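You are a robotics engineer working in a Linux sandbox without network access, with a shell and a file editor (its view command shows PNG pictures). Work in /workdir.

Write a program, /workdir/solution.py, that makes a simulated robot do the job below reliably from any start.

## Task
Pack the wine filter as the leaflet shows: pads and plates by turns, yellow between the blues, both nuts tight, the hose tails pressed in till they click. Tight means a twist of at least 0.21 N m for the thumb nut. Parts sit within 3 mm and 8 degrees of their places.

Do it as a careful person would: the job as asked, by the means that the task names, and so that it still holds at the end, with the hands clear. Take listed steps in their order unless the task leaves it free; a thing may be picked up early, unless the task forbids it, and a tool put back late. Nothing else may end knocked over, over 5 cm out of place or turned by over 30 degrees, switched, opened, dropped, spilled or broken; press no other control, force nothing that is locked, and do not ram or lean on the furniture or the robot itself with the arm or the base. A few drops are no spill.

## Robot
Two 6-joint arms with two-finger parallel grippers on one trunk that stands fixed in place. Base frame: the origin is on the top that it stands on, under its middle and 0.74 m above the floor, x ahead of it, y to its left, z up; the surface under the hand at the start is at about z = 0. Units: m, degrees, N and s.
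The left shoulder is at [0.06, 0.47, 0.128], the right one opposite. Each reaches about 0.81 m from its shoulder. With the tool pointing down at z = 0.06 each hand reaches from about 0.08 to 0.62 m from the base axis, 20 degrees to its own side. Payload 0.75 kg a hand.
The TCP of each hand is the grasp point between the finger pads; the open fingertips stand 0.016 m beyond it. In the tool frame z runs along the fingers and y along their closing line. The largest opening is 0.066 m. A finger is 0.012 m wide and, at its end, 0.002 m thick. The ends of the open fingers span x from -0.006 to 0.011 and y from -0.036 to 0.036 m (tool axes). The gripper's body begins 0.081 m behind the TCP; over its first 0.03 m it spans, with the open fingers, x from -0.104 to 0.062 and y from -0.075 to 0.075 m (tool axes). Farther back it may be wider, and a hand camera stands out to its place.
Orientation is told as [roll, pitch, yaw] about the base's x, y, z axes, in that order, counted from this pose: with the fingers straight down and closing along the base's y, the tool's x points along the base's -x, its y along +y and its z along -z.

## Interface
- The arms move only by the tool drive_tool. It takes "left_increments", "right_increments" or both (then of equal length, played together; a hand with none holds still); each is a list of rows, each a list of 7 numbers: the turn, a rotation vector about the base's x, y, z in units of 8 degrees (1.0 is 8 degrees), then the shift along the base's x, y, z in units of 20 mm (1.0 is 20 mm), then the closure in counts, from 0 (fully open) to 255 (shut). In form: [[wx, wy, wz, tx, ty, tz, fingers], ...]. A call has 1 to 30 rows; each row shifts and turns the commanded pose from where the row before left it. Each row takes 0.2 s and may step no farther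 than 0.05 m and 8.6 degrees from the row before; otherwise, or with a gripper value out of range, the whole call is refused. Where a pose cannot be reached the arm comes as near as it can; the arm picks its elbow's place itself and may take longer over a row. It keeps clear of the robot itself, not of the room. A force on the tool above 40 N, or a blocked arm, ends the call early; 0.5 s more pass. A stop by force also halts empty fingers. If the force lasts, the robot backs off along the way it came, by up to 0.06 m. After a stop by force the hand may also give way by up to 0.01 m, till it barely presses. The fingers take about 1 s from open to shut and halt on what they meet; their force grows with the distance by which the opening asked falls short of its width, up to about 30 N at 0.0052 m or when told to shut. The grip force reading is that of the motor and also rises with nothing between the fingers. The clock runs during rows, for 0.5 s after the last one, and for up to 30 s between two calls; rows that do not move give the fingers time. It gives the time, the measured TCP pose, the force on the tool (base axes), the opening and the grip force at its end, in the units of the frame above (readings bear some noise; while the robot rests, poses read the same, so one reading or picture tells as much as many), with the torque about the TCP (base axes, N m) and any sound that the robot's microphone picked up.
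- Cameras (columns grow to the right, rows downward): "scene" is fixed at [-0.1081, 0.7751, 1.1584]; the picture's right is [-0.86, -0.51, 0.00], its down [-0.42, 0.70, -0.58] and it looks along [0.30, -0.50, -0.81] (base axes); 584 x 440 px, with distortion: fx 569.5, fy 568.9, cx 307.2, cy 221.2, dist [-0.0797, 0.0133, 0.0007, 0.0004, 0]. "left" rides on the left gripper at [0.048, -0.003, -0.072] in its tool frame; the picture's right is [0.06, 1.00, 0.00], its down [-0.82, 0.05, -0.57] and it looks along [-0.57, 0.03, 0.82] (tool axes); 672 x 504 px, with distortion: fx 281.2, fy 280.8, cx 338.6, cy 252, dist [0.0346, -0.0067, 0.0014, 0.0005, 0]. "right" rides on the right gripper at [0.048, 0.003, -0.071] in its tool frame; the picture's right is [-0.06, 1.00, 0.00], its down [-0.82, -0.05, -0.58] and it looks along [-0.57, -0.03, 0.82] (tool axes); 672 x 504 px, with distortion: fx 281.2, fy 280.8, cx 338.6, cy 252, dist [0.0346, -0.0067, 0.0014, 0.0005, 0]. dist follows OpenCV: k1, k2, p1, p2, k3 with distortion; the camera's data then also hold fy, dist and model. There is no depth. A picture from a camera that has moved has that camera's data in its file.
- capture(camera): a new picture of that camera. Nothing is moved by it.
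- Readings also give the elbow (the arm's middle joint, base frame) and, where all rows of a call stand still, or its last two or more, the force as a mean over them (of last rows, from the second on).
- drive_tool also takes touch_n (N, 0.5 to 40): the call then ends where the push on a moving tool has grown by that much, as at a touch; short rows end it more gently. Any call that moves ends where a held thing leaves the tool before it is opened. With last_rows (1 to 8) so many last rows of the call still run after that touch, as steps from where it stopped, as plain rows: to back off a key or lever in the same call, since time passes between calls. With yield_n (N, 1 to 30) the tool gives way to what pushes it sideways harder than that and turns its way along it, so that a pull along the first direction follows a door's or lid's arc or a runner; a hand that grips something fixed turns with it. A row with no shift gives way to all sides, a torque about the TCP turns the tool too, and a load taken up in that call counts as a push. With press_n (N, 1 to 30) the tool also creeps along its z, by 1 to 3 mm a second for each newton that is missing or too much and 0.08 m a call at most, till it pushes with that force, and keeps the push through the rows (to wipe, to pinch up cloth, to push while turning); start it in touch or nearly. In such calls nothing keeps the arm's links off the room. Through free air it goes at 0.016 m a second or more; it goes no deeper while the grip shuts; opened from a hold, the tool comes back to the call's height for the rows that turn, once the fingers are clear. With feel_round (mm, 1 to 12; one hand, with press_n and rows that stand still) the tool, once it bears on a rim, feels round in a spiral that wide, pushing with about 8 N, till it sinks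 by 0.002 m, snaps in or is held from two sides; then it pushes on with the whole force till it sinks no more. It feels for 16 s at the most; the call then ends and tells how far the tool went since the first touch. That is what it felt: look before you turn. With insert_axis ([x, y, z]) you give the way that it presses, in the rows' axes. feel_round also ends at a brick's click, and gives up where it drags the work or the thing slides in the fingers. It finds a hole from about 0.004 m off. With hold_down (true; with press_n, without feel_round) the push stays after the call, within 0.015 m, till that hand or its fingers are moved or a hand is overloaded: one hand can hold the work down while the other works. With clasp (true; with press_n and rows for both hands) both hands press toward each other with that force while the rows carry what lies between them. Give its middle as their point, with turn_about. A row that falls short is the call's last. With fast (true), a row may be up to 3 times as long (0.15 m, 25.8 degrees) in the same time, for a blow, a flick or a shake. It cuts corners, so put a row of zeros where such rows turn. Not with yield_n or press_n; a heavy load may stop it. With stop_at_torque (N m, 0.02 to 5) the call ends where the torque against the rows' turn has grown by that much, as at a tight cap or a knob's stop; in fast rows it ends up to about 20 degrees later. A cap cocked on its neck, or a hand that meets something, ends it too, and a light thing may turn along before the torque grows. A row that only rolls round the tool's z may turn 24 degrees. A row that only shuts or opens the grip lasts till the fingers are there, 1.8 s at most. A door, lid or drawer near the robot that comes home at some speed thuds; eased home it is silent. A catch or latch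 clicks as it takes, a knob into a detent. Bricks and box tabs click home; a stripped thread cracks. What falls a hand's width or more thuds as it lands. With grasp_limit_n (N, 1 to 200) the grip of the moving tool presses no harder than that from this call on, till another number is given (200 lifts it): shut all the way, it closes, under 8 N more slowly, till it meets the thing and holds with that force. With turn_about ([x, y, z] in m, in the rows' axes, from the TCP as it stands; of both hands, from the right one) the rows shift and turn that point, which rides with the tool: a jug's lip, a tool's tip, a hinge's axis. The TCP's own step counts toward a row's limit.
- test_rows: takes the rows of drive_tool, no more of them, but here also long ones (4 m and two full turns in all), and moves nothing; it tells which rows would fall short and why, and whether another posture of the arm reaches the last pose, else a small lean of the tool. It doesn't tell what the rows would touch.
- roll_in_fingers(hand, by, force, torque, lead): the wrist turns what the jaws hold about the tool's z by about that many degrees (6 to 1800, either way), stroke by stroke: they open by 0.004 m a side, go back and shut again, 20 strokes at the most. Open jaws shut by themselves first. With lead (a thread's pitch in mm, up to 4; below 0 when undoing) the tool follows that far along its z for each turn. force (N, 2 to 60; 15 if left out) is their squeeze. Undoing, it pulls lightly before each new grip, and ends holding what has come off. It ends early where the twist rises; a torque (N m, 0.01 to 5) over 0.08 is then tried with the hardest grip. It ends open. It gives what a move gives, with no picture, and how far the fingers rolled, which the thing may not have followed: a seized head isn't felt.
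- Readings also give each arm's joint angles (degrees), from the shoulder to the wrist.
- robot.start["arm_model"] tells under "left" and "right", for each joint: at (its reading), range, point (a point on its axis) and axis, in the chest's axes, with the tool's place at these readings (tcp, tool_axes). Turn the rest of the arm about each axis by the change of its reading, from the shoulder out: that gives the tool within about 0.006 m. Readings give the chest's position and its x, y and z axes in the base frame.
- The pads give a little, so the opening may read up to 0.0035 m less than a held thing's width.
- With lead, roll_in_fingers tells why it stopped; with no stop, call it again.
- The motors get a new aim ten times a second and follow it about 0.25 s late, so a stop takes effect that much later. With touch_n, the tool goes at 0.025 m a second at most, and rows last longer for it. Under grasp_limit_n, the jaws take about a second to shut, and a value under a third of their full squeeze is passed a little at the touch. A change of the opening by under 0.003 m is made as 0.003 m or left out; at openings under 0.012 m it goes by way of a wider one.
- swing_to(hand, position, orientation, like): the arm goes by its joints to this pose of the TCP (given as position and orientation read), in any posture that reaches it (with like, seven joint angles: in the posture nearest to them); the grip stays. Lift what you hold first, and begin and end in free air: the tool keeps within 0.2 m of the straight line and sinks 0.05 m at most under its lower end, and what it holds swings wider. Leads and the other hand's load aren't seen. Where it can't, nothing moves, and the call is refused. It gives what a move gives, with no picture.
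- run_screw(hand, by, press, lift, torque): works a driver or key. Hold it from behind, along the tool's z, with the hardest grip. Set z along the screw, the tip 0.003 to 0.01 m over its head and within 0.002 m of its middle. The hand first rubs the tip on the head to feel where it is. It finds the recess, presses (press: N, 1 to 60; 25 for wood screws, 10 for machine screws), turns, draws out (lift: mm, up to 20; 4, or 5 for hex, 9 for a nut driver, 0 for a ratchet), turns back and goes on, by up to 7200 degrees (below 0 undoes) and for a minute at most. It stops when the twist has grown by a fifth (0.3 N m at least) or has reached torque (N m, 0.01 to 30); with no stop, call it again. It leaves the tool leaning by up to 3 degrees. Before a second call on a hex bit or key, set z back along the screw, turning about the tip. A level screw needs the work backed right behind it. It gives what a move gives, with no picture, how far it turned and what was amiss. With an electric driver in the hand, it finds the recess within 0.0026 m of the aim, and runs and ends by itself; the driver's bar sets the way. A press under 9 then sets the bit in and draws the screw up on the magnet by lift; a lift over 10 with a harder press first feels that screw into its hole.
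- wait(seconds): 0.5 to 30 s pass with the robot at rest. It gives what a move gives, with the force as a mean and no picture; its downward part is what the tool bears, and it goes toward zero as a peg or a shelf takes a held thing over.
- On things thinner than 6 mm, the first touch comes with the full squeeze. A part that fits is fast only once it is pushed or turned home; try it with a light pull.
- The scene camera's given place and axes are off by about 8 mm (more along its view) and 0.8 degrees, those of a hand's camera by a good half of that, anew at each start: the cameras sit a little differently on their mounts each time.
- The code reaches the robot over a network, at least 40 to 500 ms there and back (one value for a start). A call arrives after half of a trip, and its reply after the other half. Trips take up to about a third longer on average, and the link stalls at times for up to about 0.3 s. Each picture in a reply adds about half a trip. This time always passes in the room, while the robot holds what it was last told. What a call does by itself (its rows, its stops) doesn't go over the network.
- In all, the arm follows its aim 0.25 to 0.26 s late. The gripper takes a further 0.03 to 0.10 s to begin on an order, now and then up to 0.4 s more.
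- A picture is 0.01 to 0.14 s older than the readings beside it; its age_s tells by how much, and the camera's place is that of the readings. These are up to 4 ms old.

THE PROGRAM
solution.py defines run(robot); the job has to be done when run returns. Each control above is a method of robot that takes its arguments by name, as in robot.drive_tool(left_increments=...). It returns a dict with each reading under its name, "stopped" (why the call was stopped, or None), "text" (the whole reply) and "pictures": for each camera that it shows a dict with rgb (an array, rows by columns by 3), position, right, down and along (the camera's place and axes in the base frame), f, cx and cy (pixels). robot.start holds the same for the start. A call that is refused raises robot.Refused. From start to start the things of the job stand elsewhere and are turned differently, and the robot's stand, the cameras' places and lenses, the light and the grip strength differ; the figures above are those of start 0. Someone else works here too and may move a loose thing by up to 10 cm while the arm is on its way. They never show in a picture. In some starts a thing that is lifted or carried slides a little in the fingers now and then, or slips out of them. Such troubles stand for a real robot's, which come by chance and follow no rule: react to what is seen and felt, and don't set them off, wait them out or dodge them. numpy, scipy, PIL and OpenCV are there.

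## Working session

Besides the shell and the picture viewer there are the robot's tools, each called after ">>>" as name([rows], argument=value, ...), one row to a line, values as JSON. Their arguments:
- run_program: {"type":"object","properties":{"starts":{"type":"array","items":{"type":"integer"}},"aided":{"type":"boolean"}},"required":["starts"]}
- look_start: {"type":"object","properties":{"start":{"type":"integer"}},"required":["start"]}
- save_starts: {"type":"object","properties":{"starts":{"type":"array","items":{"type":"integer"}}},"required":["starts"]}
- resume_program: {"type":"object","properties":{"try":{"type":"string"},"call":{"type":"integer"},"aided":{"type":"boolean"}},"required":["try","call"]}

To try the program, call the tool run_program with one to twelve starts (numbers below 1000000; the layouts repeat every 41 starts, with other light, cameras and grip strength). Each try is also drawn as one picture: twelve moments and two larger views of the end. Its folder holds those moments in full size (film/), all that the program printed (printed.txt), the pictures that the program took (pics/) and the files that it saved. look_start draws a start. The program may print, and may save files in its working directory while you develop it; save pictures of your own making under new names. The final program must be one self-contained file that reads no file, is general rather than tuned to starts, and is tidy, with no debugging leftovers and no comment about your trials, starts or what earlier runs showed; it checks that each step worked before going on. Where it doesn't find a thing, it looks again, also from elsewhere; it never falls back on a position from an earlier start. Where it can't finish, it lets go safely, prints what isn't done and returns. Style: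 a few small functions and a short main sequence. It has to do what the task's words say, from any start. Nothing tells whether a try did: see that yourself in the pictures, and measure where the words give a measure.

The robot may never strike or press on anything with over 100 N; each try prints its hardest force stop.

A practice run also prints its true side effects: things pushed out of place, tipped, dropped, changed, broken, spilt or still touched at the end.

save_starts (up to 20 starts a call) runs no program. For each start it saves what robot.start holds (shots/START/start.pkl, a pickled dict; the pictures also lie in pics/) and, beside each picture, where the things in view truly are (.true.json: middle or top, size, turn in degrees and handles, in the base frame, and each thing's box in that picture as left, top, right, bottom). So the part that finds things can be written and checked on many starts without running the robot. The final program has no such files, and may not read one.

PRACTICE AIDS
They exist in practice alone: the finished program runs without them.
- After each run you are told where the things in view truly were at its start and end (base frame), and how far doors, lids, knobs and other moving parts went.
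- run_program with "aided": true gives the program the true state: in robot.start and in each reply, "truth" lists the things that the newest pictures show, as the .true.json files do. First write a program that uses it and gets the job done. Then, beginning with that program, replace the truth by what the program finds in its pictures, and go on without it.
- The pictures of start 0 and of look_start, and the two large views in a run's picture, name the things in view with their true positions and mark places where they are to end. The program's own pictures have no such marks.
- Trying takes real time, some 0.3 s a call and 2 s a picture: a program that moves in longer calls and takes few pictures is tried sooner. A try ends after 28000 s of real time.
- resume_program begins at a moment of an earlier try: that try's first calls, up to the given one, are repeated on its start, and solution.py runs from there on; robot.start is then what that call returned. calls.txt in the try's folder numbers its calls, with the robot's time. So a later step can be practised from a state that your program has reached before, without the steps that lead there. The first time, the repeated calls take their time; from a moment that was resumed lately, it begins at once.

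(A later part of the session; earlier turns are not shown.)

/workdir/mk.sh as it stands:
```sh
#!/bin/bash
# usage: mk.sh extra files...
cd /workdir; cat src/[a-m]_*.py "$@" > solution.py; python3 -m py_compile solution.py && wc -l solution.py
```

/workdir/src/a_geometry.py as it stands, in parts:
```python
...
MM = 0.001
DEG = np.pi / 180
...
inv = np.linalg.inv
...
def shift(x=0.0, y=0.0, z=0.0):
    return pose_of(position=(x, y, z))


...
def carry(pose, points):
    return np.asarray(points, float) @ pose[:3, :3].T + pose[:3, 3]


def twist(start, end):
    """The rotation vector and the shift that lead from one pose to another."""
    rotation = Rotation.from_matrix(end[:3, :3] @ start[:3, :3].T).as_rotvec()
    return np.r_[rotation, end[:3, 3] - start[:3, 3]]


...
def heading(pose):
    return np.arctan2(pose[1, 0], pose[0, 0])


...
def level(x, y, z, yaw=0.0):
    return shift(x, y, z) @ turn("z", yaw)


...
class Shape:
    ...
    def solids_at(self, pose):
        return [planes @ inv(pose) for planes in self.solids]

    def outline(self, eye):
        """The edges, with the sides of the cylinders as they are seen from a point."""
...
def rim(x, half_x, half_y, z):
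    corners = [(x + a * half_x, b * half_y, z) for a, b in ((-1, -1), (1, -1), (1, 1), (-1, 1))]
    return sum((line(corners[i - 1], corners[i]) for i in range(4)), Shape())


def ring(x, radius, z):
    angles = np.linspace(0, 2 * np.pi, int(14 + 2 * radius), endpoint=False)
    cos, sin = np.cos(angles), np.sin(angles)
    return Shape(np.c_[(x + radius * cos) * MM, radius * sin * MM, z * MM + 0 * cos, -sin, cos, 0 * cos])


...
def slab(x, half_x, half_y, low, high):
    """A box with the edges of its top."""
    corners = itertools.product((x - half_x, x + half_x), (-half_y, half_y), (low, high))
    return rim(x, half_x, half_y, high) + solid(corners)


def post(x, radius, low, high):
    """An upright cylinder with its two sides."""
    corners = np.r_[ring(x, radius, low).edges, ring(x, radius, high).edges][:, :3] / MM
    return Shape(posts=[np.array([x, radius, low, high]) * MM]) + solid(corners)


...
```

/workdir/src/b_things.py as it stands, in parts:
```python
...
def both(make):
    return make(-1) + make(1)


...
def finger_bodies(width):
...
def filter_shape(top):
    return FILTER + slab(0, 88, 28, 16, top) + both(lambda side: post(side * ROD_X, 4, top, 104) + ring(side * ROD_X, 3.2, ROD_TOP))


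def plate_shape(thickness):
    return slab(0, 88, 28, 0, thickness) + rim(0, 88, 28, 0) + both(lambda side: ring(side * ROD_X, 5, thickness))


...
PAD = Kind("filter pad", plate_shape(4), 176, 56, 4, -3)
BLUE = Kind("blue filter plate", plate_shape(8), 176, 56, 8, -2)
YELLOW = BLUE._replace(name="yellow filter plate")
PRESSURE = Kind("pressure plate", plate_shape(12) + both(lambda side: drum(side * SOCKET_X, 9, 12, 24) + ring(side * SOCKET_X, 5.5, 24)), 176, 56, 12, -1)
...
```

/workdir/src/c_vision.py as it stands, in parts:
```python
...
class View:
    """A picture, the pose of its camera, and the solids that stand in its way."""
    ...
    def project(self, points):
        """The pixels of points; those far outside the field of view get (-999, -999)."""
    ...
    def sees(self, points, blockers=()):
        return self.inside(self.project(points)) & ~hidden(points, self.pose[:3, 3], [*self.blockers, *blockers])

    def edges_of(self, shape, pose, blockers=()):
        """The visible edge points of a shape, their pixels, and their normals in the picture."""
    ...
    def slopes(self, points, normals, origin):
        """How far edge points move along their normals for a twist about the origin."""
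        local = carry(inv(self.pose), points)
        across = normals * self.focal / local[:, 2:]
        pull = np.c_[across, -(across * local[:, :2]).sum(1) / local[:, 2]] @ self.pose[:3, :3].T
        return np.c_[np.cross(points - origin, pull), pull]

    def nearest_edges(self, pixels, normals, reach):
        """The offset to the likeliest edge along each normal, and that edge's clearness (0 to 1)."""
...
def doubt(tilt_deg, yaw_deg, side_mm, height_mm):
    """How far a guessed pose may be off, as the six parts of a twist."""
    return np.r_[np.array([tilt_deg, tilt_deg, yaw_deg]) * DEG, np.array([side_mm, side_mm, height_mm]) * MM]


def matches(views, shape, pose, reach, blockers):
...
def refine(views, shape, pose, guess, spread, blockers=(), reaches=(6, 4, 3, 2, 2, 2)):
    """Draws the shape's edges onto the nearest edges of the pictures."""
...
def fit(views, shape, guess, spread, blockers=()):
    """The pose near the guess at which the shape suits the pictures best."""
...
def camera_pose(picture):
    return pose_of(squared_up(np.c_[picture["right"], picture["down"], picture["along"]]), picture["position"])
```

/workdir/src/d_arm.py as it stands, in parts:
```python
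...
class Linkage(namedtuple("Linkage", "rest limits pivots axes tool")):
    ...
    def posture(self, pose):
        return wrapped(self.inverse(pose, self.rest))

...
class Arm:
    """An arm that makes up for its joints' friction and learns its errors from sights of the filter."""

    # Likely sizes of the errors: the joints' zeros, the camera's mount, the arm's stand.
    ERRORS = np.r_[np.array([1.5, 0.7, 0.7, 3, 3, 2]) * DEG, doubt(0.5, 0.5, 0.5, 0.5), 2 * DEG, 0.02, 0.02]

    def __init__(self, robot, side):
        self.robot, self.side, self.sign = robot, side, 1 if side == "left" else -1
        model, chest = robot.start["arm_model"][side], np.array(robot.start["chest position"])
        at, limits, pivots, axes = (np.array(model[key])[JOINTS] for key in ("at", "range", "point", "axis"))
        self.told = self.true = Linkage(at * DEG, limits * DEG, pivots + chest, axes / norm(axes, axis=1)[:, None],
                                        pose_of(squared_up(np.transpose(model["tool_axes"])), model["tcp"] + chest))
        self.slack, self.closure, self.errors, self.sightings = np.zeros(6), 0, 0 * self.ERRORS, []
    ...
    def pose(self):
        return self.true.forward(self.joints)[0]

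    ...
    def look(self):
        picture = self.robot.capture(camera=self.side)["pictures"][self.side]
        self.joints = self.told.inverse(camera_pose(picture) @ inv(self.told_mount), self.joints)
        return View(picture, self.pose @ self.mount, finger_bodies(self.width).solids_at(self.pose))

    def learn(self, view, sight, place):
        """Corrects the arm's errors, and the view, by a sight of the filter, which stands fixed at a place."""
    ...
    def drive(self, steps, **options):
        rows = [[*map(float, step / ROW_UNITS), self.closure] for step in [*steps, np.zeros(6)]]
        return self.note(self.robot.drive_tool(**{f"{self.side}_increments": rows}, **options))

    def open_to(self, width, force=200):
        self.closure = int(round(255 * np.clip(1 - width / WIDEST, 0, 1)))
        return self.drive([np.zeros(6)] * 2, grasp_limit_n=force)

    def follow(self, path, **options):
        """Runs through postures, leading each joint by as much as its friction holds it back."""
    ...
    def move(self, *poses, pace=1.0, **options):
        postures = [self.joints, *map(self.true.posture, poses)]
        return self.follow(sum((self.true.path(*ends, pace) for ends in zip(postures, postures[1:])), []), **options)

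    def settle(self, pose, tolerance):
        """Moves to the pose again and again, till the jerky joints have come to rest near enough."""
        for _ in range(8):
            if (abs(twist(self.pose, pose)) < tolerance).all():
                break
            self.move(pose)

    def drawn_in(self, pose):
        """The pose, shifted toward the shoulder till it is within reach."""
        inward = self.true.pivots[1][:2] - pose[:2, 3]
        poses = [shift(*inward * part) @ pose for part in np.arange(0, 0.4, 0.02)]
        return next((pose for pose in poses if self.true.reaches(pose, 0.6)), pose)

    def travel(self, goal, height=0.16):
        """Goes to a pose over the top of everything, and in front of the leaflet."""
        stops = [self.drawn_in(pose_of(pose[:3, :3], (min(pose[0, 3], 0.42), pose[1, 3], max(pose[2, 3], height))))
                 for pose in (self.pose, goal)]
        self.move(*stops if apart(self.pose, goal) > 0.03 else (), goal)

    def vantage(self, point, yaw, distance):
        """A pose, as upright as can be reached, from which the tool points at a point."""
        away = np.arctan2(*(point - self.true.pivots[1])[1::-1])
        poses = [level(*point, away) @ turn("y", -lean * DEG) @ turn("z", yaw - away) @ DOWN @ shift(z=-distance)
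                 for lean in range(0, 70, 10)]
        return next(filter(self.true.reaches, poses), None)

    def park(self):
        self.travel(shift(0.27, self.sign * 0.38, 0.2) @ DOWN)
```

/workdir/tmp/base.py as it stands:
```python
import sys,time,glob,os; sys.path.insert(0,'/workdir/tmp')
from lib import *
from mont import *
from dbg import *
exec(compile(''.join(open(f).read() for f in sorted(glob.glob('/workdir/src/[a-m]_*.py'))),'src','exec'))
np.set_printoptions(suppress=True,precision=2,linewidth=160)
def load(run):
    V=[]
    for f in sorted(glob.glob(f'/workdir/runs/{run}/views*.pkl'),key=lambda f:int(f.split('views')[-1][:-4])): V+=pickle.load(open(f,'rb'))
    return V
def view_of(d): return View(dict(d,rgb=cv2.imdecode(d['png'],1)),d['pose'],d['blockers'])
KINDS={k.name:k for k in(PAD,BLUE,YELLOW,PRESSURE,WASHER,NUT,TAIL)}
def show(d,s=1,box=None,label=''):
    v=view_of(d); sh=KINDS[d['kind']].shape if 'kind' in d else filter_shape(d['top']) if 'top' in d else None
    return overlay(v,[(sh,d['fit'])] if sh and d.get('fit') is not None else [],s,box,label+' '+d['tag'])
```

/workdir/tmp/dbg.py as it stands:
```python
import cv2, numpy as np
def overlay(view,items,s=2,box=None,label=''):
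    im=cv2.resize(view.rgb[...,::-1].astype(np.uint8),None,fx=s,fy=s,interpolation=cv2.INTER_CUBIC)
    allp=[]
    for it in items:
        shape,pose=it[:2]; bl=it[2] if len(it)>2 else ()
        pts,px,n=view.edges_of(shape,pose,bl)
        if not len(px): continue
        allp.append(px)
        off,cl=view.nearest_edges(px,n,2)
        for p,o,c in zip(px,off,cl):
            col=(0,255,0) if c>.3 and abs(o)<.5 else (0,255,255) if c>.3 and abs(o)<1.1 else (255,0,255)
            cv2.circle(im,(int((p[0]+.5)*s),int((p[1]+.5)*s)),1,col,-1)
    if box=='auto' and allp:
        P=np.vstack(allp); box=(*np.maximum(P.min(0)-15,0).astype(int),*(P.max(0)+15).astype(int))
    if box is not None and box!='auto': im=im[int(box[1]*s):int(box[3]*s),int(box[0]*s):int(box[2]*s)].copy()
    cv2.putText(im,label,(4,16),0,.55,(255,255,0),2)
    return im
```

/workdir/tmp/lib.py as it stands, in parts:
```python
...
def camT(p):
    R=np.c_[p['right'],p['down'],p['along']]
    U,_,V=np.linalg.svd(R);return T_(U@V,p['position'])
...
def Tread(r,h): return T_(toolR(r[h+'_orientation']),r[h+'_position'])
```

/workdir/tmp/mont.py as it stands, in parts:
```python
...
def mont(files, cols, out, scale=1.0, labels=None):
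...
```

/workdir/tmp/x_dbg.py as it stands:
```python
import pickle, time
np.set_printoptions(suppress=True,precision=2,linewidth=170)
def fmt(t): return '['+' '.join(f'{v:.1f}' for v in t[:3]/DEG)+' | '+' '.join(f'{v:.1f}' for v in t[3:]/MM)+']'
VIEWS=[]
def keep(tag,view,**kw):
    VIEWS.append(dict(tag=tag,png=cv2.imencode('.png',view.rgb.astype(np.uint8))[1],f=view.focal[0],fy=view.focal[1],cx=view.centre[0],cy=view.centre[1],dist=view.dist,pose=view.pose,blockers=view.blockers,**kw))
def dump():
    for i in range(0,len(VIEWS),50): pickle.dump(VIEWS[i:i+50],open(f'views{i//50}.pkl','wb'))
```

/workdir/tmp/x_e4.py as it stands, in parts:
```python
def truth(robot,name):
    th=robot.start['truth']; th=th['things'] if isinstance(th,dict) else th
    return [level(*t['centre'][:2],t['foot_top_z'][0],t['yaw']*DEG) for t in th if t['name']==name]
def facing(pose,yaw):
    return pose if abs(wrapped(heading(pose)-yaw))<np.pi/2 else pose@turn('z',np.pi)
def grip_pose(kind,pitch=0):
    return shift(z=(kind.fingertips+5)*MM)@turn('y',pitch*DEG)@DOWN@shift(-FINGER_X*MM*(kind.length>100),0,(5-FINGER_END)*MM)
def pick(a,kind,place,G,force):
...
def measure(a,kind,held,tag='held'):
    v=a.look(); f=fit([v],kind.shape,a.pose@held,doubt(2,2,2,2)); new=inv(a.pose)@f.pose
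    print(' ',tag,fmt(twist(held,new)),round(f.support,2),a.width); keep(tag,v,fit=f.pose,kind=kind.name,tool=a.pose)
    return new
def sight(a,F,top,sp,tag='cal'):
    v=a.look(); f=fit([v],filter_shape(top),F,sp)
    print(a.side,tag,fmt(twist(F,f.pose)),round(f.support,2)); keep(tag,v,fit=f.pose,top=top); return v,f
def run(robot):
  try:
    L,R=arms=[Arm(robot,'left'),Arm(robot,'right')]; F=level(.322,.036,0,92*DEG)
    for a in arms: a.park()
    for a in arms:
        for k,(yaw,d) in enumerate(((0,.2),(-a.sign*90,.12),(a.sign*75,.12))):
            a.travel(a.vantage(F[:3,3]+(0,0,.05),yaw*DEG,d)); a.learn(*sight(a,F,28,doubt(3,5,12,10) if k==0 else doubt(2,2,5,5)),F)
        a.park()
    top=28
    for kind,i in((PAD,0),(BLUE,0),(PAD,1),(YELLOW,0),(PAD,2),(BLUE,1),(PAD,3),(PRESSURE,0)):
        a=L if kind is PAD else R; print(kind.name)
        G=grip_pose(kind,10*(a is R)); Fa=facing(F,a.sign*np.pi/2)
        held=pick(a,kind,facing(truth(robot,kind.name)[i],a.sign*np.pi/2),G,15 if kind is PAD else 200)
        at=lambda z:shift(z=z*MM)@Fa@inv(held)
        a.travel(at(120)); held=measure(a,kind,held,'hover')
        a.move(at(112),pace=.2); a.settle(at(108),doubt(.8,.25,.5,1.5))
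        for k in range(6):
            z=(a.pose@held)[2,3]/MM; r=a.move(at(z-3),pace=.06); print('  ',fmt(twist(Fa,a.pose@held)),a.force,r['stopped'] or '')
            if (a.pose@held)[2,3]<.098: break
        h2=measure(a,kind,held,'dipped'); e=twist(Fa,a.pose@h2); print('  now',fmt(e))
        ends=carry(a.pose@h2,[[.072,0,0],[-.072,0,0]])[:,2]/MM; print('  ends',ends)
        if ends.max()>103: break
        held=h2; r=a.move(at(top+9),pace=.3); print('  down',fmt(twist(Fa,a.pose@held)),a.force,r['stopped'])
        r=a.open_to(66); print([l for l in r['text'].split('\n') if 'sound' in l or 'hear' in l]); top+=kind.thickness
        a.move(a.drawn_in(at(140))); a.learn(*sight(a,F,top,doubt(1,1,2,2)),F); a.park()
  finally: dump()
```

View /workdir/tmp/m0.png

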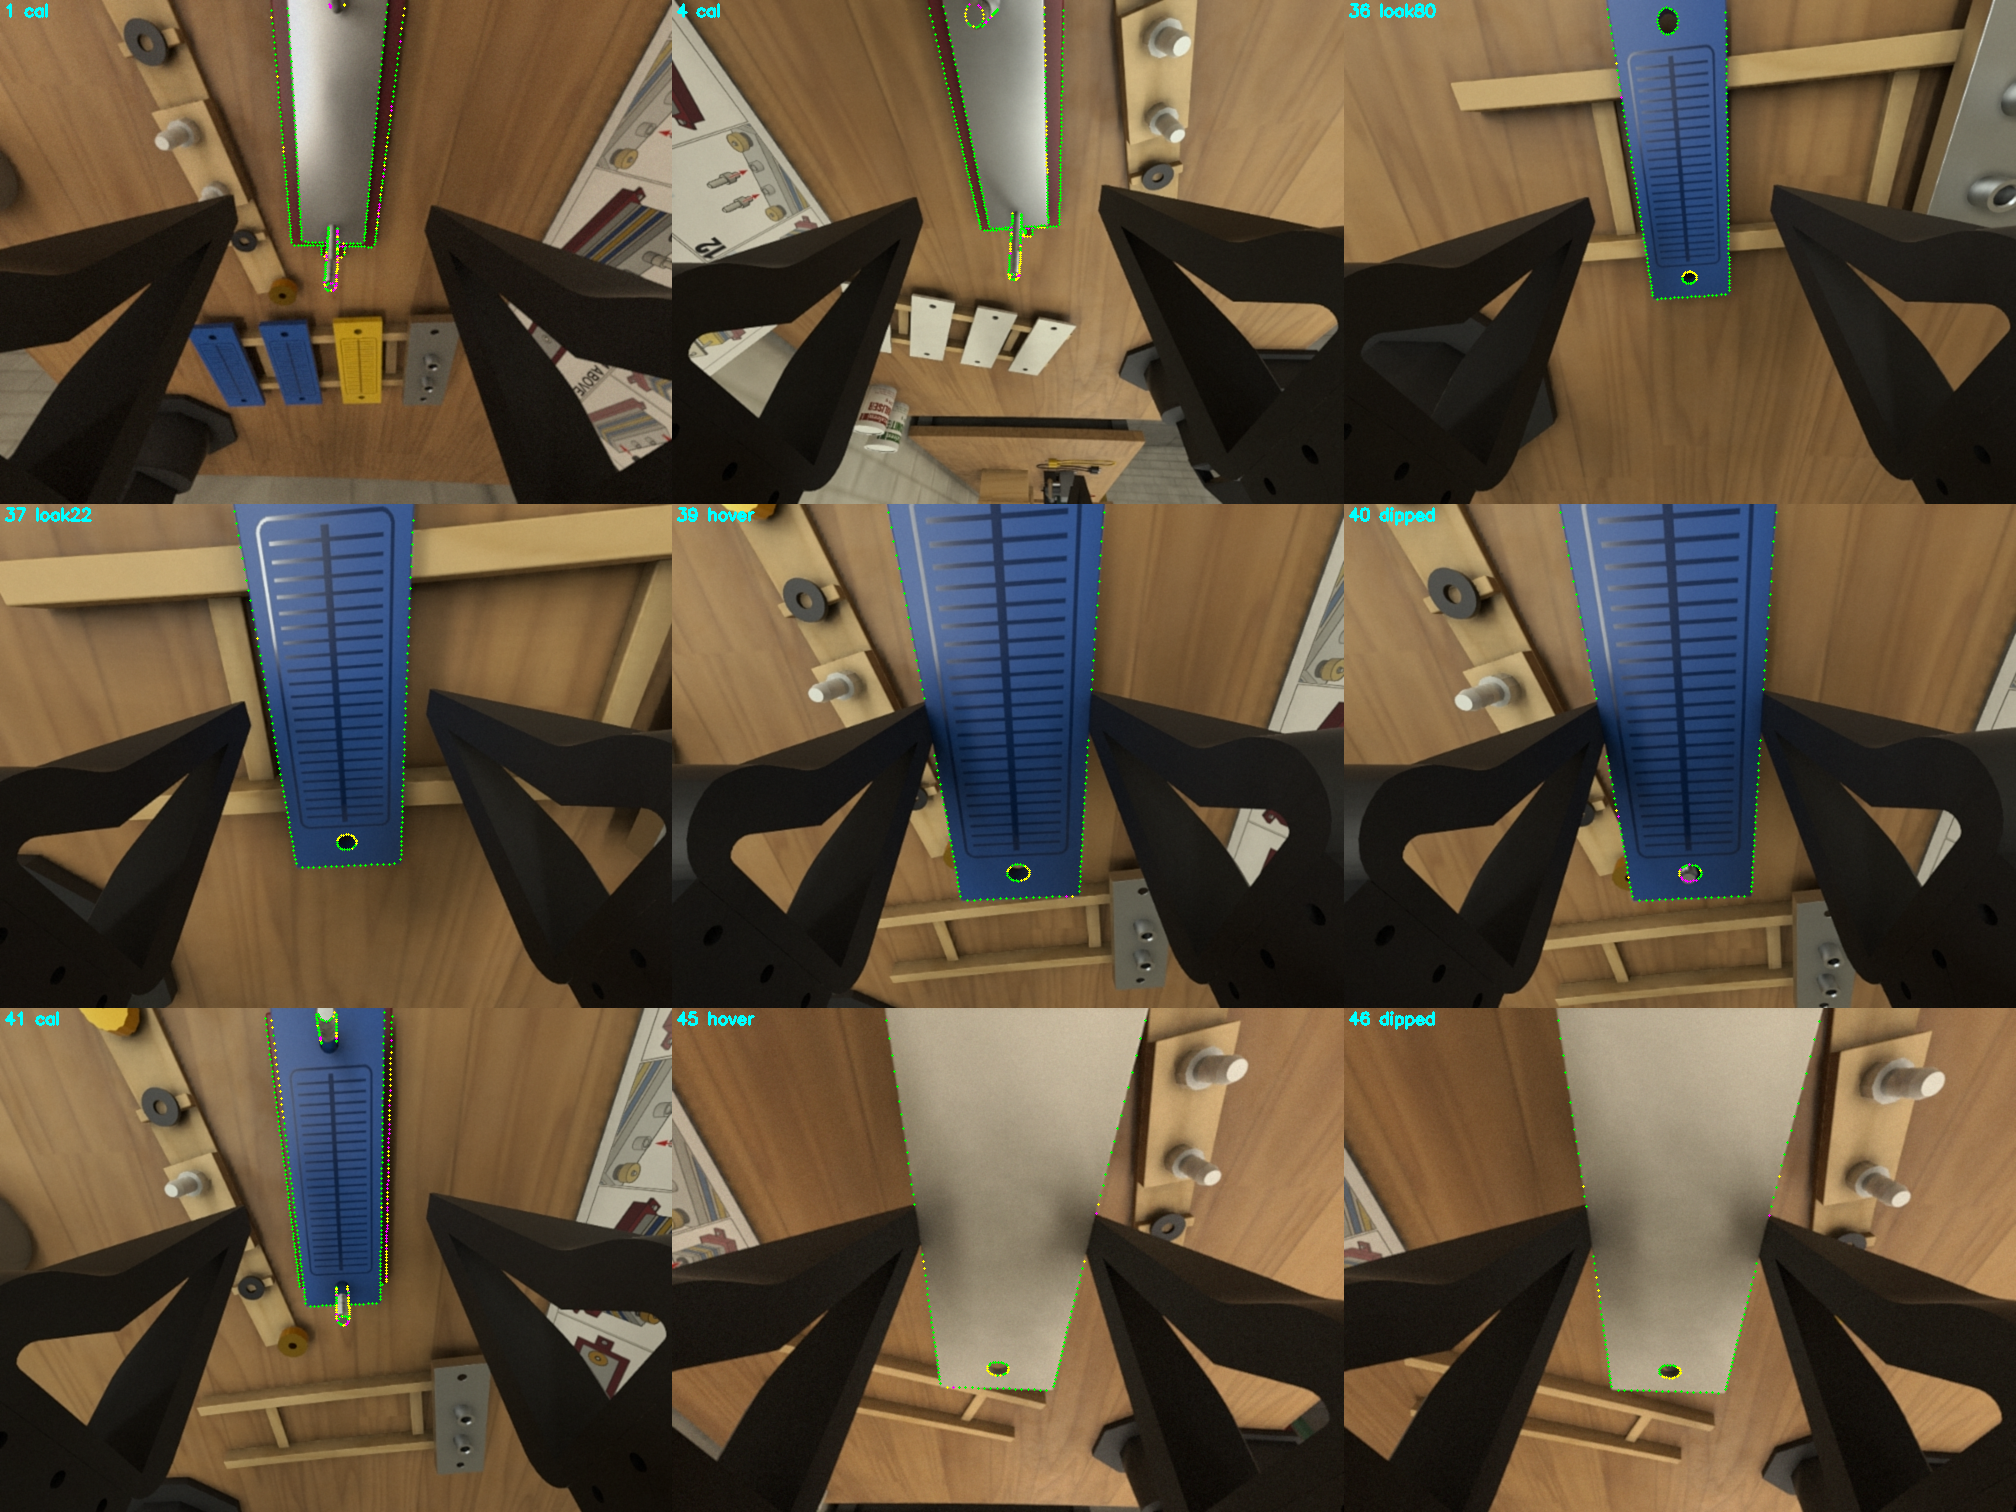

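```bash
cd /workdir; cat >> tmp/base.py <<'E'
def scan(V,make,values,sp=None):
    sp=doubt(1,1,2,2) if sp is None else sp
    vs=[view_of(d) for d in V]
    print(' '.join(f'{x:g}:{np.mean([refine([v],make(x),d["fit"],d["fit"],sp,reaches=(3,2,2,2)).support for v,d in zip(vs,V)]):.3f}' for x in values))
def scan_fixed(V,make,values):
    vs=[view_of(d) for d in V]; o=[]
    for x in values:
        m=[matches([v],make(x),d['fit'],2,()) for v,d in zip(vs,V)]
        off=np.concatenate([a[1] for a in m]); cl=np.concatenate([a[2] for a in m])
        o.append(f'{x:g}:{np.mean(np.minimum(2*cl,1)*np.exp(-off**2)):.2f}')
    print(*o)
E
cat > tmp/an11.py <<'E'
exec(open('tmp/base.py').read())
V=load('010_start0')
for k,t in(('filter pad',4),('blue filter plate',8),('yellow filter plate',8)):
    W=[d for d in V if d.get('kind')==k and d['tag']!='dipped']
    scan_fixed(W,lambda r:both(lambda s:ring(s*72,r,t)),np.arange(4.1,5.2,.1))
    scan_fixed(W,lambda x:both(lambda s:ring(s*x,4.6,t)),np.arange(71.4,72.7,.2))
E
python3 tmp/an11.py; tail -32 runs/010_start0/calls.txt | cut -c1-150
```

```text
4.1:0.50 4.2:0.61 4.3:0.71 4.4:0.81 4.5:0.89 4.6:0.93 4.7:0.94 4.8:0.91 4.9:0.84 5:0.74 5.1:0.63 5.2:0.51
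71.4:0.82 71.6:0.92 71.8:0.96 72:0.93 72.2:0.85 72.4:0.73 72.6:0.60
4.1:0.29 4.2:0.38 4.3:0.48 4.4:0.59 4.5:0.69 4.6:0.79 4.7:0.86 4.8:0.89 4.9:0.87 5:0.81 5.1:0.69 5.2:0.56
71.4:0.54 71.6:0.67 71.8:0.75 72:0.79 72.2:0.80 72.4:0.75 72.6:0.65
4.1:0.31 4.2:0.41 4.3:0.53 4.4:0.65 4.5:0.77 4.6:0.89 4.7:0.93 4.8:0.93 4.9:0.87 5:0.75 5.1:0.61 5.2:0.47
71.4:0.58 71.6:0.72 71.8:0.83 72:0.89 72.2:0.85 72.4:0.75 72.6:0.63
181 286.7 s drive_tool
182 286.7 s capture
183 291.8 s drive_tool
184 292.9 s drive_tool
185 298.3 s drive_tool
186 298.3 s capture
187 299.9 s drive_tool
188 299.9 s capture
189 301.0 s drive_tool
190 302.1 s drive_tool
191 303.1 s drive_tool
192 304.1 s drive_tool
193 305.0 s drive_tool
194 306.0 s drive_tool
195 306.9 s drive_tool
196 307.9 s drive_tool
197 308.9 s drive_tool
198 310.6 s drive_tool
199 312.4 s drive_tool
200 312.4 s capture
201 317.6 s drive_tool
202 317.6 s capture
203 318.9 s drive_tool
204 319.9 s drive_tool
205 320.9 s drive_tool
206 322.2 s drive_tool
207 323.6 s drive_tool
208 324.9 s drive_tool
209 326.3 s drive_tool
210 327.7 s drive_tool
211 329.0 s drive_tool
212 329.1 s capture
```

```bash
cd /workdir; sed -i 's/ring(side \* ROD_X, 5, thickness)/ring(side * ROD_X, 4.75, thickness)/' src/b_things.py; sed -i 's/doubt(0.5, 0.5, 0.5, 0.5), 2/doubt(0.5, 0.5, 1, 0.5), 2/' src/d_arm.py; python3 - <<'E'
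s=open('/workdir/tmp/x_e4.py').read()
a=s.index('def run(robot)')
open('/workdir/tmp/x_h.py','w').write(s[:a]+'''
def say(r): return [l for l in r['text'].split('\\n') if not l.startswith(('left_','right_','chest','time_s')) and l.strip()]
def calib(arms,F,top):
    for a in arms: a.park()
    for a in arms:
        Fa=facing(F,a.sign*np.pi/2)
        for k,(yaw,x,d) in enumerate(((0,0,.2),(75,50,.14),(0,72,.1),(0,-50,.1),(-90,-50,.14),(-90,0,.09))):
            a.travel(a.vantage(carry(Fa,(x*MM,0,.05))+(0.02*(yaw==0),0,0),heading(Fa)+a.sign*(yaw-90)*DEG,d+(top-28)*MM*.6)); a.learn(*sight(a,F,top,doubt(3,5,12,10) if k==0 else doubt(2,2,5,5)),F)
        print(a.errors[:9]/DEG,a.errors[9:12]/MM)
        a.park()
def wiggle(a,goal,amp=.45,n=24):
    q0=a.joints; q1=a.true.posture(goal); t=np.arange(1,n+1)/n; w=np.arange(1,n+1)*2*np.pi/7
    W=amp*DEG*np.minimum(1,np.minimum(t*3,(1-t)*8))[:,None]*np.c_[0*t,0*t,0*t,np.sin(w),np.cos(w),.7*np.sin(w*.61)]
    return a.follow(list(q0+np.outer(t,q1-q0)+W))
''')
open('/workdir/tmp/x_e5.py','w').write('''
def run(robot):
  try:
    L,R=arms=[Arm(robot,'left'),Arm(robot,'right')]; F=level(.325,.0395,0,91*DEG)
    calib(arms,F,28); top=28; rng=np.random.default_rng(0)
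    for kind,i in((PAD,0),(BLUE,0),(PAD,1),(YELLOW,0),(PAD,2),(BLUE,1),(PAD,3),(PRESSURE,0)):
        a=L if kind is PAD else R; print(kind.name)
        G=grip_pose(kind,10*(a is R)); Fa=facing(F,a.sign*np.pi/2)
        held=pick(a,kind,facing(truth(robot,kind.name)[i],a.sign*np.pi/2),G,15 if kind is PAD else 200)
        at=lambda z,o=(0,0):shift(o[0]*MM,o[1]*MM,z*MM)@Fa@inv(held)
        a.travel(at(120)); held=measure(a,kind,held,'hover')
        trials=[(m,r) for r in(0,1,1,1.5,1.5,2) for m in('plain','wiggle','feel')] if top<36 else []
        for n,(m,r) in enumerate(trials+[('wiggle',0)]*6):
            w=rng.uniform(0,7); o=(r*np.cos(w),r*np.sin(w))
            a.move(at(112),pace=.2); a.settle(at(108,o),doubt(.8,.25,.5,1.5))
            if m=='plain': rep=a.move(at(95,o),pace=.04)
            if m=='wiggle': rep=wiggle(a,at(95,o))
            if m=='feel': rep=a.drive([np.zeros(6)]*10,press_n=6,feel_round=3,insert_axis=[0,0,-1])
            v=a.look(); f=fit([v],kind.shape,a.pose@held,doubt(4,2,2,3)); h2=inv(a.pose)@f.pose
            ends=carry(f.pose,[[.072,0,0],[-.072,0,0]])[:,2]/MM
            print('  T',m,r,'IN ' if ends.max()<103 else 'out',ends.round(0),fmt(twist(Fa,f.pose)),'slid',fmt(twist(held,h2)),a.force,say(rep) if n<3 else '')
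            held=h2
            if n>=len(trials) and ends.max()<103: break
            a.move(at(112),pace=.2); v=a.look(); held=inv(a.pose)@fit([v],kind.shape,a.pose@held,doubt(4,2,2,3)).pose
        else: return
        r=a.move(at(top+9),pace=.3); print('  down',fmt(twist(Fa,a.pose@held)),a.force,r['stopped'])
        r=a.open_to(66); print(say(r))
        a.move(a.drawn_in(at(150))); measure(a,kind,inv(a.pose)@shift(z=top*MM)@Fa,'check'); top+=kind.thickness; a.park()
  finally: dump()
''')
E
./mk.sh tmp/x_dbg.py tmp/x_h.py tmp/x_e5.py
```

```text
610 solution.py
```

>>> run_program(starts=[0], aided=true)

```text
start 0: the program ran to its end; ended at 1031 s after 637 calls; force stops 7, the hardest at 48 N; side effects: none; picture: runs/011_start0/film.png
truly, at the start (base frame, m): filter pad middle [0.311, 0.392, 0.018], turned -110.0 degrees; blue filter plate middle [0.196, -0.267, 0.02], turned -83.0 degrees; filter pad middle [0.393, 0.363, 0.018], turned -110.0 degrees; yellow filter plate middle [0.369, -0.247, 0.02], turned -83.0 degrees; filter pad middle [0.474, 0.333, 0.018], turned -110.0 degrees; blue filter plate middle [0.282, -0.257, 0.02], turned -83.0 degrees; filter pad middle [0.556, 0.304, 0.018], turned -110.0 degrees; pressure plate middle [0.455, -0.236, 0.028], turned -83.0 degrees; thick washer middle [0.204, 0.088, 0.018], turned -75.0 degrees; thick washer middle [0.243, -0.059, 0.018], turned -75.0 degrees; thumb nut middle [0.189, 0.144, 0.016], turned -75.0 degrees; hose tail middle [0.217, 0.038, 0.033], turned -75.0 degrees; thumb nut middle [0.275, -0.123, 0.016], turned 164.0 degrees; hose tail middle [0.229, -0.009, 0.033], turned -75.0 degrees; fittings block middle [0.223, 0.015, 0.01], turned -75.0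 degrees; plate rest middle [0.325, -0.252, 0.008], turned -83.0 degrees
truly, at the end (base frame, m): filter pad middle [0.324, 0.039, 0.032], turned -89.0 degrees; blue filter plate middle [0.3, 0.01, 0.038], turned -109.0 degrees; filter pad middle [0.325, 0.039, 0.044], turned -89.0 degrees; yellow filter plate middle [0.325, 0.039, 0.05], turned -89.0 degrees; filter pad middle [0.325, 0.039, 0.056], turned -89.0 degrees; blue filter plate middle [0.325, 0.039, 0.062], turned -89.0 degrees; filter pad middle [0.324, 0.039, 0.068], turned -89.0 degrees; pressure plate middle [0.324, 0.038, 0.082], turned -89.0 degrees; thick washer middle [0.204, 0.088, 0.018], turned -75.0 degrees; thick washer middle [0.243, -0.059, 0.018], turned -75.0 degrees; thumb nut middle [0.189, 0.144, 0.016], turned -75.0 degrees; hose tail middle [0.217, 0.038, 0.033], turned -75.0 degrees; thumb nut middle [0.275, -0.123, 0.016], turned 164.0 degrees; hose tail middle [0.229, -0.009, 0.033], turned -75.0 degrees; plate rest middle [0.325, -0.252, 0.008], turned -83.0 degrees; pad rest middle [0.433, 0.348, 0.008], turned -110.0 degrees
-20.0]", 'stops so far: 7, the hardest at 48 N']
  down [-0.5 0.1 0.0 | 0.5 0.9 62.7] [ 0.1 -1.   4.6] None
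["left joints allow a turn about the tool's z of: [320.0, -20.0]", 'stops so far: 7, the hardest at 48 N']
  check [-0.3 -0.0 -0.0 | 1.2 -0.4 -1.6] 0.95 66.0
blue filter plate
 look 80 [-0.3 -0.1 0.0 | -1.1 -0.0 -2.4] 0.95
 look 22 [-0.2 0.1 0.1 | -0.6 0.4 0.2] 0.96
 at [0.1 0.3 0.3 | 0.4 0.2 -1.0] [0.8 1.5 4.1]
 width 55.0 30.0
  held [0.2 -0.2 -0.1 | -0.4 -0.1 -0.3] 0.97 55.0
  hover [0.1 0.0 0.0 | 0.0 -0.0 -0.0] 0.96 55.0
  T wiggle 0 IN  [98. 99.] [0.3 -0.6 -0.1 | -0.5 0.4 98.8] slid [-0.1 0.0 -0.0 | 0.0 -0.0 -0.0] [ 5.   9.2 -0.3] ["right joints allow a turn about the tool's z of: [20.0, -320.0]", 'stops so far: 7, the hardest at 48 N']
  down [-0.5 0.5 0.1 | -0.9 -0.0 62.7] [-1.4  0.3  4.1] None
["right joints allow a turn about the tool's z of: [20.0, -320.0]", 'stops so far: 7, the hardest at 48 N']
  check [-0.1 -0.6 -0.0 | -0.5 -0.0 -0.6] 0.85 66.0
filter pad
 look 80 [-0.0 0.1 0.2 | 0.6 0.8 -0.9] 0.96
 look 22 [-0.0 -0.1 0.0 | -0.1 0.5 -0.0] 0.97
 at [-0.1 0.3 -0.0 | -0.7 -0.2 -0.7] [ 2.5 -0.4  3.1]
 width 55.199999999999996 14.4
  held [-0.1 0.2 -0.1 | -0.4 0.9 0.0] 0.98 55.199999999999996
  hover [-0.1 0.0 -0.0 | -0.1 -0.0 0.0] 0.93 55.199999999999996
  T wiggle 0 IN  [94. 96.] [-0.9 0.1 0.1 | -0.9 0.6 95.1] slid [0.2 1.2 -0.0 | -0.1 -0.0 0.0] [-0.6 -0.1  2.3] ["left joints allow a turn about the tool's z of: [320.0, -20.0]", 'stops so far: 7, the hardest at 48 N']
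  down [0.2 0.1 -0.1 | -0.8 0.9 72.3] [-0.9  1.5  1.1] None
["left joints allow a turn about the tool's z of: [320.0, -20.0]", 'stops so far: 7, the hardest at 48 N']
  check [-0.3 0.3 0.0 | -0.3 0.8 -1.0] 0.92 66.0
pressure plate
 look 80 [-0.4 -0.1 -0.1 | -1.7 0.2 -3.3] 0.79
 look 22 [-0.5 0.2 0.0 | -0.3 0.6 0.3] 0.83
 at [-0.2 -0.0 0.0 | -0.3 -0.1 -0.9] [-7.9 -3.8 -0.2]
 width 55.699999999999996 29.8
  held [-0.0 -0.5 -0.0 | -0.1 -0.1 -0.1] 0.74 55.699999999999996
  hover [-0.2 0.2 0.2 | -1.3 0.1 6.8] 0.74 55.699999999999996
  T wiggle 0 IN  [96. 96.] [-0.1 0.3 -0.2 | -1.7 1.0 96.0] slid [0.0 -0.3 -0.0 | -0.1 -0.0 0.1] [ 9.1 15.5 -1. ] ["right joints allow a turn about the tool's z of: [20.0, -320.0]", 'stops so far: 7, the hardest at 48 N']
  down [-0.3 -0.2 -0.0 | -0.2 -0.6 77.9] [ 7.5 14.  -2.2] None
["right joints allow a turn about the tool's z of: [20.0, -320.0]", 'stops so far: 7, the hardest at 48 N']
  check [-0.5 -0.6 -0.1 | -0.4 -1.2 -0.6] 0.78 65.60000000000001
```

```bash
cd /workdir; grep -v "^ look\|^ at\|^ width\|held\|hover" runs/011_start0/printed.txt | head -60 | cut -c1-420
```

```text
left cal [-0.6 1.1 0.7 | -4.8 -1.0 0.6] 0.76
left cal [0.1 0.2 0.1 | -0.5 1.6 1.4] 0.85
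left cal [0.3 0.3 0.0 | -0.2 -0.2 0.7] 0.75
left cal [-0.2 0.0 -0.1 | -0.3 0.6 -0.2] 0.74
left cal [0.2 0.4 -0.1 | -0.1 -0.1 0.4] 0.82
left cal [0.1 0.2 -0.1 | 0.0 0.2 0.3] 0.8
[ 0.26  0.08  0.11 -1.44 -0.87 -0.43 -0.32  0.29  0.03] [ 0.29 -0.29  0.08]
right cal [-1.2 2.2 -0.3 | -3.5 -14.5 0.1] 0.73
right cal [0.1 0.2 0.1 | -1.6 -0.3 0.6] 0.85
right cal [-0.3 -0.2 -0.0 | -0.1 -0.0 -0.8] 0.77
right cal [-0.2 -0.6 -0.1 | 1.7 -2.4 -5.8] 0.65
right cal [-0.8 0.3 -0.1 | -1.3 0.3 2.1] 0.82
right cal [-0.3 -0.0 -0.0 | -0.6 -0.0 0.7] 0.86
[ 0.42  0.13  0.5  -1.36 -2.69  0.15 -0.1   0.1   0.01] [ 0.74 -0.11  0.17]
filter pad
  T plain 0 IN  [96. 96.] [0.1 -0.3 0.2 | -1.0 1.1 95.7] slid [0.2 0.1 -0.0 | -0.1 0.0 -0.0] [ 1.3 -2.6  3.7] ["left joints allow a turn about the tool's z of: [320.0, -20.0]"]
  T wiggle 0 IN  [95. 96.] [-0.3 -0.3 0.1 | 0.5 0.4 95.2] slid [0.1 0.5 0.0 | -0.1 0.0 0.0] [ 0.3 -0.5  3.7] ["left joints allow a turn about the tool's z of: [320.0, -20.0]"]
  T feel 0 IN  [46. 46.] [-0.1 -0.3 -0.0 | -1.1 2.3 45.8] slid [-0.3 -1.5 -0.0 | 0.2 -0.1 -0.7] [ 1.5 -2.2  3.8] ["left joints allow a turn about the tool's z of: [320.0, -20.0]", 'the left tool went since the first touch: [-0.002, 0.0038, -0.0598]']
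  T plain 1 out [110.  97.] [5.3 0.1 1.3 | 3.6 2.8 103.4] slid [-0.3 -5.1 -1.3 | 0.1 -1.7 -5.0] [-1.5 -4.7  3.3] 
  T wiggle 1 IN  [101.  96.] [2.3 -0.3 2.7 | 2.9 -0.1 98.5] slid [0.6 -2.8 -2.3 | -0.3 -1.0 -5.0] [3.9 3.2 6. ] 
  T feel 1 IN  [93. 98.] [-1.8 -0.8 0.6 | -0.3 0.3 95.8] slid [0.4 1.0 0.9 | -0.7 -5.7 0.9] [-5.1  6.4  9. ] 
  T plain 1 IN  [101. 102.] [-0.0 -3.7 0.2 | 0.6 -2.9 101.5] slid [3.0 -0.4 0.9 | 1.1 -0.7 -1.2] [ 0.3 -0.3  7.9] 
  T wiggle 1 IN  [101. 100.] [0.3 -2.1 0.2 | 0.1 -4.3 100.6] slid [2.2 -0.8 0.4 | 0.9 -1.4 -1.8] [ 0.6 -1.5  6.9] 
  T feel 1 IN  [84. 90.] [-2.6 4.9 0.5 | -4.4 -8.6 86.9] slid [-4.0 2.4 -2.7 | -1.1 -5.4 2.7] [-3.  -1.3  8.2] 
  T plain 1.5 IN  [97. 95.] [0.8 1.8 3.7 | -1.8 -1.0 96.0] slid [-0.9 -0.7 -4.2 | 0.7 3.8 1.2] [ 0.5 -0.9  5.2] 
  T wiggle 1.5 IN  [99. 96.] [1.3 1.3 3.5 | -1.8 -4.9 97.5] slid [-0.6 -2.0 -3.8 | 0.9 2.0 4.0] [ 0.5 -1.7  7.7] 
  T feel 1.5 IN  [ 98. 101.] [-1.2 -0.9 3.0 | -4.0 -3.4 99.2] slid [0.9 -0.7 -2.9 | -0.6 -0.5 4.5] [ 4.7 -9.1  7.4] 
  T plain 1.5 out [105.  92.] [5.2 1.0 3.9 | -2.7 -6.6 98.6] slid [-1.9 -6.0 -3.5 | 0.3 0.7 2.7] [-0.2 -2.7  7.1] 
  T wiggle 1.5 IN  [ 98. 100.] [-0.5 3.5 0.4 | -5.1 -2.3 99.0] slid [-2.9 1.4 -2.7 | 3.5 5.3 -0.5] [ 2.4 -3.5  6.5] 
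  T feel 1.5 IN  [97. 96.] [0.2 -2.0 0.3 | -4.8 -3.4 96.6] slid [-0.1 -1.5 0.7 | 4.7 3.9 -2.8] [-1.6  2.1  0.2] 
  T plain 2 IN  [100.  94.] [2.4 -1.1 1.9 | -3.7 0.7 97.1] slid [-0.2 -3.1 -0.3 | 3.6 2.3 -2.2] [0.6 0.  3.4] 
  T wiggle 2 IN  [95. 94.] [0.1 1.5 0.3 | -1.3 -1.3 94.4] slid [-1.1 0.2 -1.0 | 2.3 2.4 -0.8] [ 0.9 -1.   3.3] 
  T feel 2 IN  [83. 75.] [3.4 -1.4 -4.4 | -0.4 2.8 79.1] slid [-0.3 0.1 0.7 | 0.4 -0.6 -0.9] [-1.5  0.   1.8] 
  T wiggle 0 IN  [99. 87.] [4.5 2.8 3.6 | -1.2 -1.0 93.3] slid [-4.4 -3.9 -2.5 | 1.7 -0.3 -0.7] [-0.2  0.6  2.1] 
  down [-0.8 -1.8 1.3 | 11.1 2.6 76.6] [ 2.7 -2.5 -2.9] stopped in row 8 (left hand): the force on the tool passed its limit at 48 N (the readings are from after the stop); the commanded pose is now the measured one
["left joints allow a turn about the tool's z of: [140.0, -200.0]", 'stops so far: 1, the hardest at 48 N']
  check [0.4 -1.3 1.5 | -1.6 0.3 0.1] 0.67 65.8
blue filter plate
  T plain 0 IN  [ 90. 102.] [4.8 -0.5 -5.3 | 4.9 0.3 95.7] slid [-1.4 4.2 2.8 | 0.5 1.4 4.8] [13.8 16.1 -2.6] ["right joints allow a turn about the tool's z of: [20.0, -320.0]", 'stops so far: 1, the hardest at 48 N']
  T wiggle 0 out [110. 117.] [2.9 -1.5 -0.0 | 1.1 1.7 113.4] slid [-0.7 1.4 -0.1 | -0.4 -0.1 -0.7] [-3.7 -8.7 -1.9] ["right joints allow a turn about the tool's z of: [20.0, -320.0]", 'stops so far: 1, the hardest at 48 N']
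  T feel 0 IN  [103. 103.] [0.1 -0.4 -3.3 | -6.6 -28.7 102.8] slid [-0.7 0.5 -2.5 | 1.9 3.1 1.1] [ 4.1  7.4 14.6] ["right joints allow a turn about the tool's z of: [10.0, -330.0]", 'the right tool went since the first touch: [0.0066, -0.0077, -0.0024]', 'stops so far: 6, the hardest at 48 N']
  T plain 1 out [119. 118.] [-0.4 -1.2 3.3 | -10.2 -22.5 118.9] slid [-0.2 -2.8 -2.9 | -0.9 0.7 -6.3] [-1.6 -2.   0.6] 
  T wiggle 1 out [101. 105.] [1.4 -2.0 0.5 | -5.2 -0.9 103.0] slid [-1.6 1.2 -0.6 | -0.0 -5.5 0.5] [4.3 9.2 0.2] 
  T feel 1 IN  [80. 87.] [3.0 -3.8 0.5 | -14.8 -24.4 83.4] slid [-2.5 1.0 2.9 | -0.9 -1.5 -3.4] [-6.2 -7.7  4.3] 
  T plain 1 IN  [90. 90.] [-0.0 -0.7 0.1 | -13.1 -23.7 90.2] slid [-0.1 0.1 0.0 | 0.4 -0.1 -0.6] [11.3 18.1  0.9] 
  T wiggle 1 IN  [87. 89.] [0.7 -0.4 0.2 | -13.9 -26.2 87.7] slid [0.1 0.6 -0.1 | -0.1 -0.2 -0.9] [12.2 19.8  0.9] 
  T feel 1 IN  [86. 90.] [1.4 -0.8 1.9 | -16.2 -28.8 88.1] slid [0.3 0.8 1.1 | -1.6 -1.6 -3.9] [4.2 6.4 9.7] 
  T plain 1.5 IN  [96. 96.] [0.2 -0.4 0.2 | -16.5 -28.7 95.9] slid [0.7 -0.7 0.4 | 0.2 -1.4 -1.6] [ 9.  14.4  6.1] 
  T wiggle 1.5 IN  [96. 97.] [0.5 -1.0 0.7 | -16.8 -29.8 96.4] slid [-0.1 -0.6 0.0 | 0.1 -0.2 -1.1] [ 9.8 16.9  5.6] 
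  T feel 1.5 IN  [87. 92.] [2.3 -1.8 2.9 | -14.8 -25.9 89.6] slid [-0.1 0.5 -0.3 | 1.8 0.9 3.7] [ 4.7  8.8 14.6] 
  T plain 1.5 IN  [97. 96.] [-0.5 -0.9 0.3 | -15.8 -25.1 96.2] slid [-0.1 -0.9 0.2 | 1.5 -0.5 -2.0] [11.6 17.1  4.1] 
  T wiggle 1.5 IN  [94. 97.] [1.1 -1.3 0.8 | -15.8 -24.1 95.7] slid [0.1 -0.7 -0.0 | 0.5 -0.3 -2.2] [10.3 19.6 11.5] 
  T feel 1.5 IN  [83. 93.] [4.0 -1.2 3.0 | -15.4 -29.2 88.4] slid [-0.0 2.2 -1.0 | 0.8 1.6 6.1] [ 3.9  7.6 13.5] 
  T plain 2 IN  [86. 88.] [0.8 -0.7 0.7 | -21.5 -34.3 86.7] slid [-0.0 0.2 -0.2 | 2.1 1.0 5.4] [10.7 18.1  2.9] 
  T wiggle 2 IN  [93. 91.] [-0.6 -0.5 0.0 | -20.8 -33.9 92.2] slid [-0.1 -0.9 0.2 | -0.6 -0.7 -3.8] [11.5 18.5  2.3] 
  T feel 2 IN  [88. 91.] [1.5 -1.4 4.7 | -20.8 -38.2 89.6] slid [-0.4 -0.5 -0.1 | -0.5 0.1 -2.1] [-4.1 -1.7  8.6] 
  T wiggle 0 IN  [89. 89.] [0.1 -0.3 0.4 | -20.2 -37.1 89.2] slid [0.1 -0.3 -0.0 | -0.2 -0.1 -0.4] [11.4 18.3  1.8] 
["right joints allow a turn about the tool's z of: [20.0, -320.0]", 'stops so far: 6, the hardest at 48 N']
  check [-0.3 1.5 0.2 | 0.8 1.7 3.7] 0.69 66.0
filter pad
```

```bash
cd /workdir; cat >> tmp/base.py <<'E'
def optimise(V,make,p,names,rounds=4,sp=None):
    """Gauss-Newton on shape parameters with free pose per view"""
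    sp=doubt(2,2,5,5) if sp is None else sp
    vs=[view_of(d) if 'png' in d else d['view'] for d in V]; poses=[d['fit'] for d in V]; p=dict(p)
    for it in range(rounds):
        H=np.eye(len(names))/3**2; g=np.zeros(len(names)); sup=[]
        S=make(**p); Sd=[make(**{**p,n:p[n]+1e-3}) for n in names]
        for i,v in enumerate(vs):
            f=refine([v],S,poses[i],poses[i],sp,reaches=(3,2,2)); poses[i]=T=f.pose; sup.append(f.support)
            eye=carry(inv(T),v.pose[:3,3]); E=S.outline(eye); pts=carry(T,E[:,:3]); seen=v.sees(pts,S.solids_at(T))
            P,px,n=v.edges_of(S,T); off,cl=v.nearest_edges(px,n,3 if it<2 else 2); A=v.slopes(P,n,T[:3,3])
            B=np.array([((v.project(carry(T,s.outline(eye)[:,:3]))[seen]-px)*n).sum(1)/1e-3 if len(s.outline(eye))==len(E) else 0*off for s in Sd]).T
            w=cl/(1+(off/(2 if it<2 else 1))**2)**2
            Hi=inv((A.T*w)@A+np.diag(sp**-2.)); C=(B.T*w)@A
            H+=(B.T*w)@B-C@Hi@C.T; g+=(B.T*w)@off-C@Hi@((A.T*w)@off)
        d=np.linalg.solve(H,g)
        for n,x in zip(names,d): p[n]+=x
        print(round(np.mean(sup),3),{n:round(float(p[n]),2) for n in names})
    print('sd',np.sqrt(np.diag(inv(H)))); return p,poses
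E
cat > tmp/an12.py <<'E'
exec(open('tmp/base.py').read())
V=[d for r in('006_start0','010_start0','011_start0') for d in load(r) if d['tag']=='cal' and d.get('top',28)==28]
L=pickle.load(open('runs/004_start0/log.pkl','rb'))
for t,r in L:
    if t.startswith('cap') and t[3]!='g':
        p=r['pictures']['right']; v=View(p,camera_pose(p),finger_bodies(66).solids_at(camera_pose(p)@inv(inv(Tread(L[0][1],'right'))@camT(L[0][1]['pictures']['right']))))
        f=fit([v],filter_shape(28),level(.323,.03,0.002,90*DEG),doubt(3,3,8,6))
        if f.support>.55 and f.count>150: V.append(dict(view=v,fit=f.pose))
print(len(V))
for d in V: d['fit']=d['fit']@shift(z=-.002)
def make(hx,hy,lo,hi,bx,by,tx,ty,tz,sx,sr,sz,rr,rt,tr):
    return slab(0,hx,hy,0,hi)+rim(0,hx,hy,lo)+slab(0,bx,by,16,30)+both(lambda s:slab(s*(100+tx),tx,ty,0,tz)+ring(s*sx,sr,sz)+post(s*72,rr,30,105)+ring(s*72,tr,rt))
p=dict(hx=99.81,hy=39.81,lo=2.2,hi=17.8,bx=88.01,by=28.01,tx=11.51,ty=12.01,tz=4,sx=113,sr=4.7,sz=7.4,rr=4.01,rt=106.5,tr=3.2)
p,P=optimise(V,make,p,list(p),6)
I=[6,13,len(V)-9,len(V)-5]
mont([overlay(view_of(V[i]) if 'png' in V[i] else V[i]['view'],[(make(**p),P[i])],2.5,'auto') for i in I],2,'tmp/m0.png')
E
python3 tmp/an12.py
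```

```text
Traceback (most recent call last):
  File "/workdir/tmp/an12.py", line 6, in <module>
    p=r['pictures']['right']; v=View(p,camera_pose(p),finger_bodies(66).solids_at(camera_pose(p)@inv(inv(Tread(L[0][1],'right'))@camT(L[0][1]['pictures']['right']))))
                                                                                                                                      ~~~~~~~~~~~~~~~~~~~^^^^^^^^^
KeyError: 'right'
```

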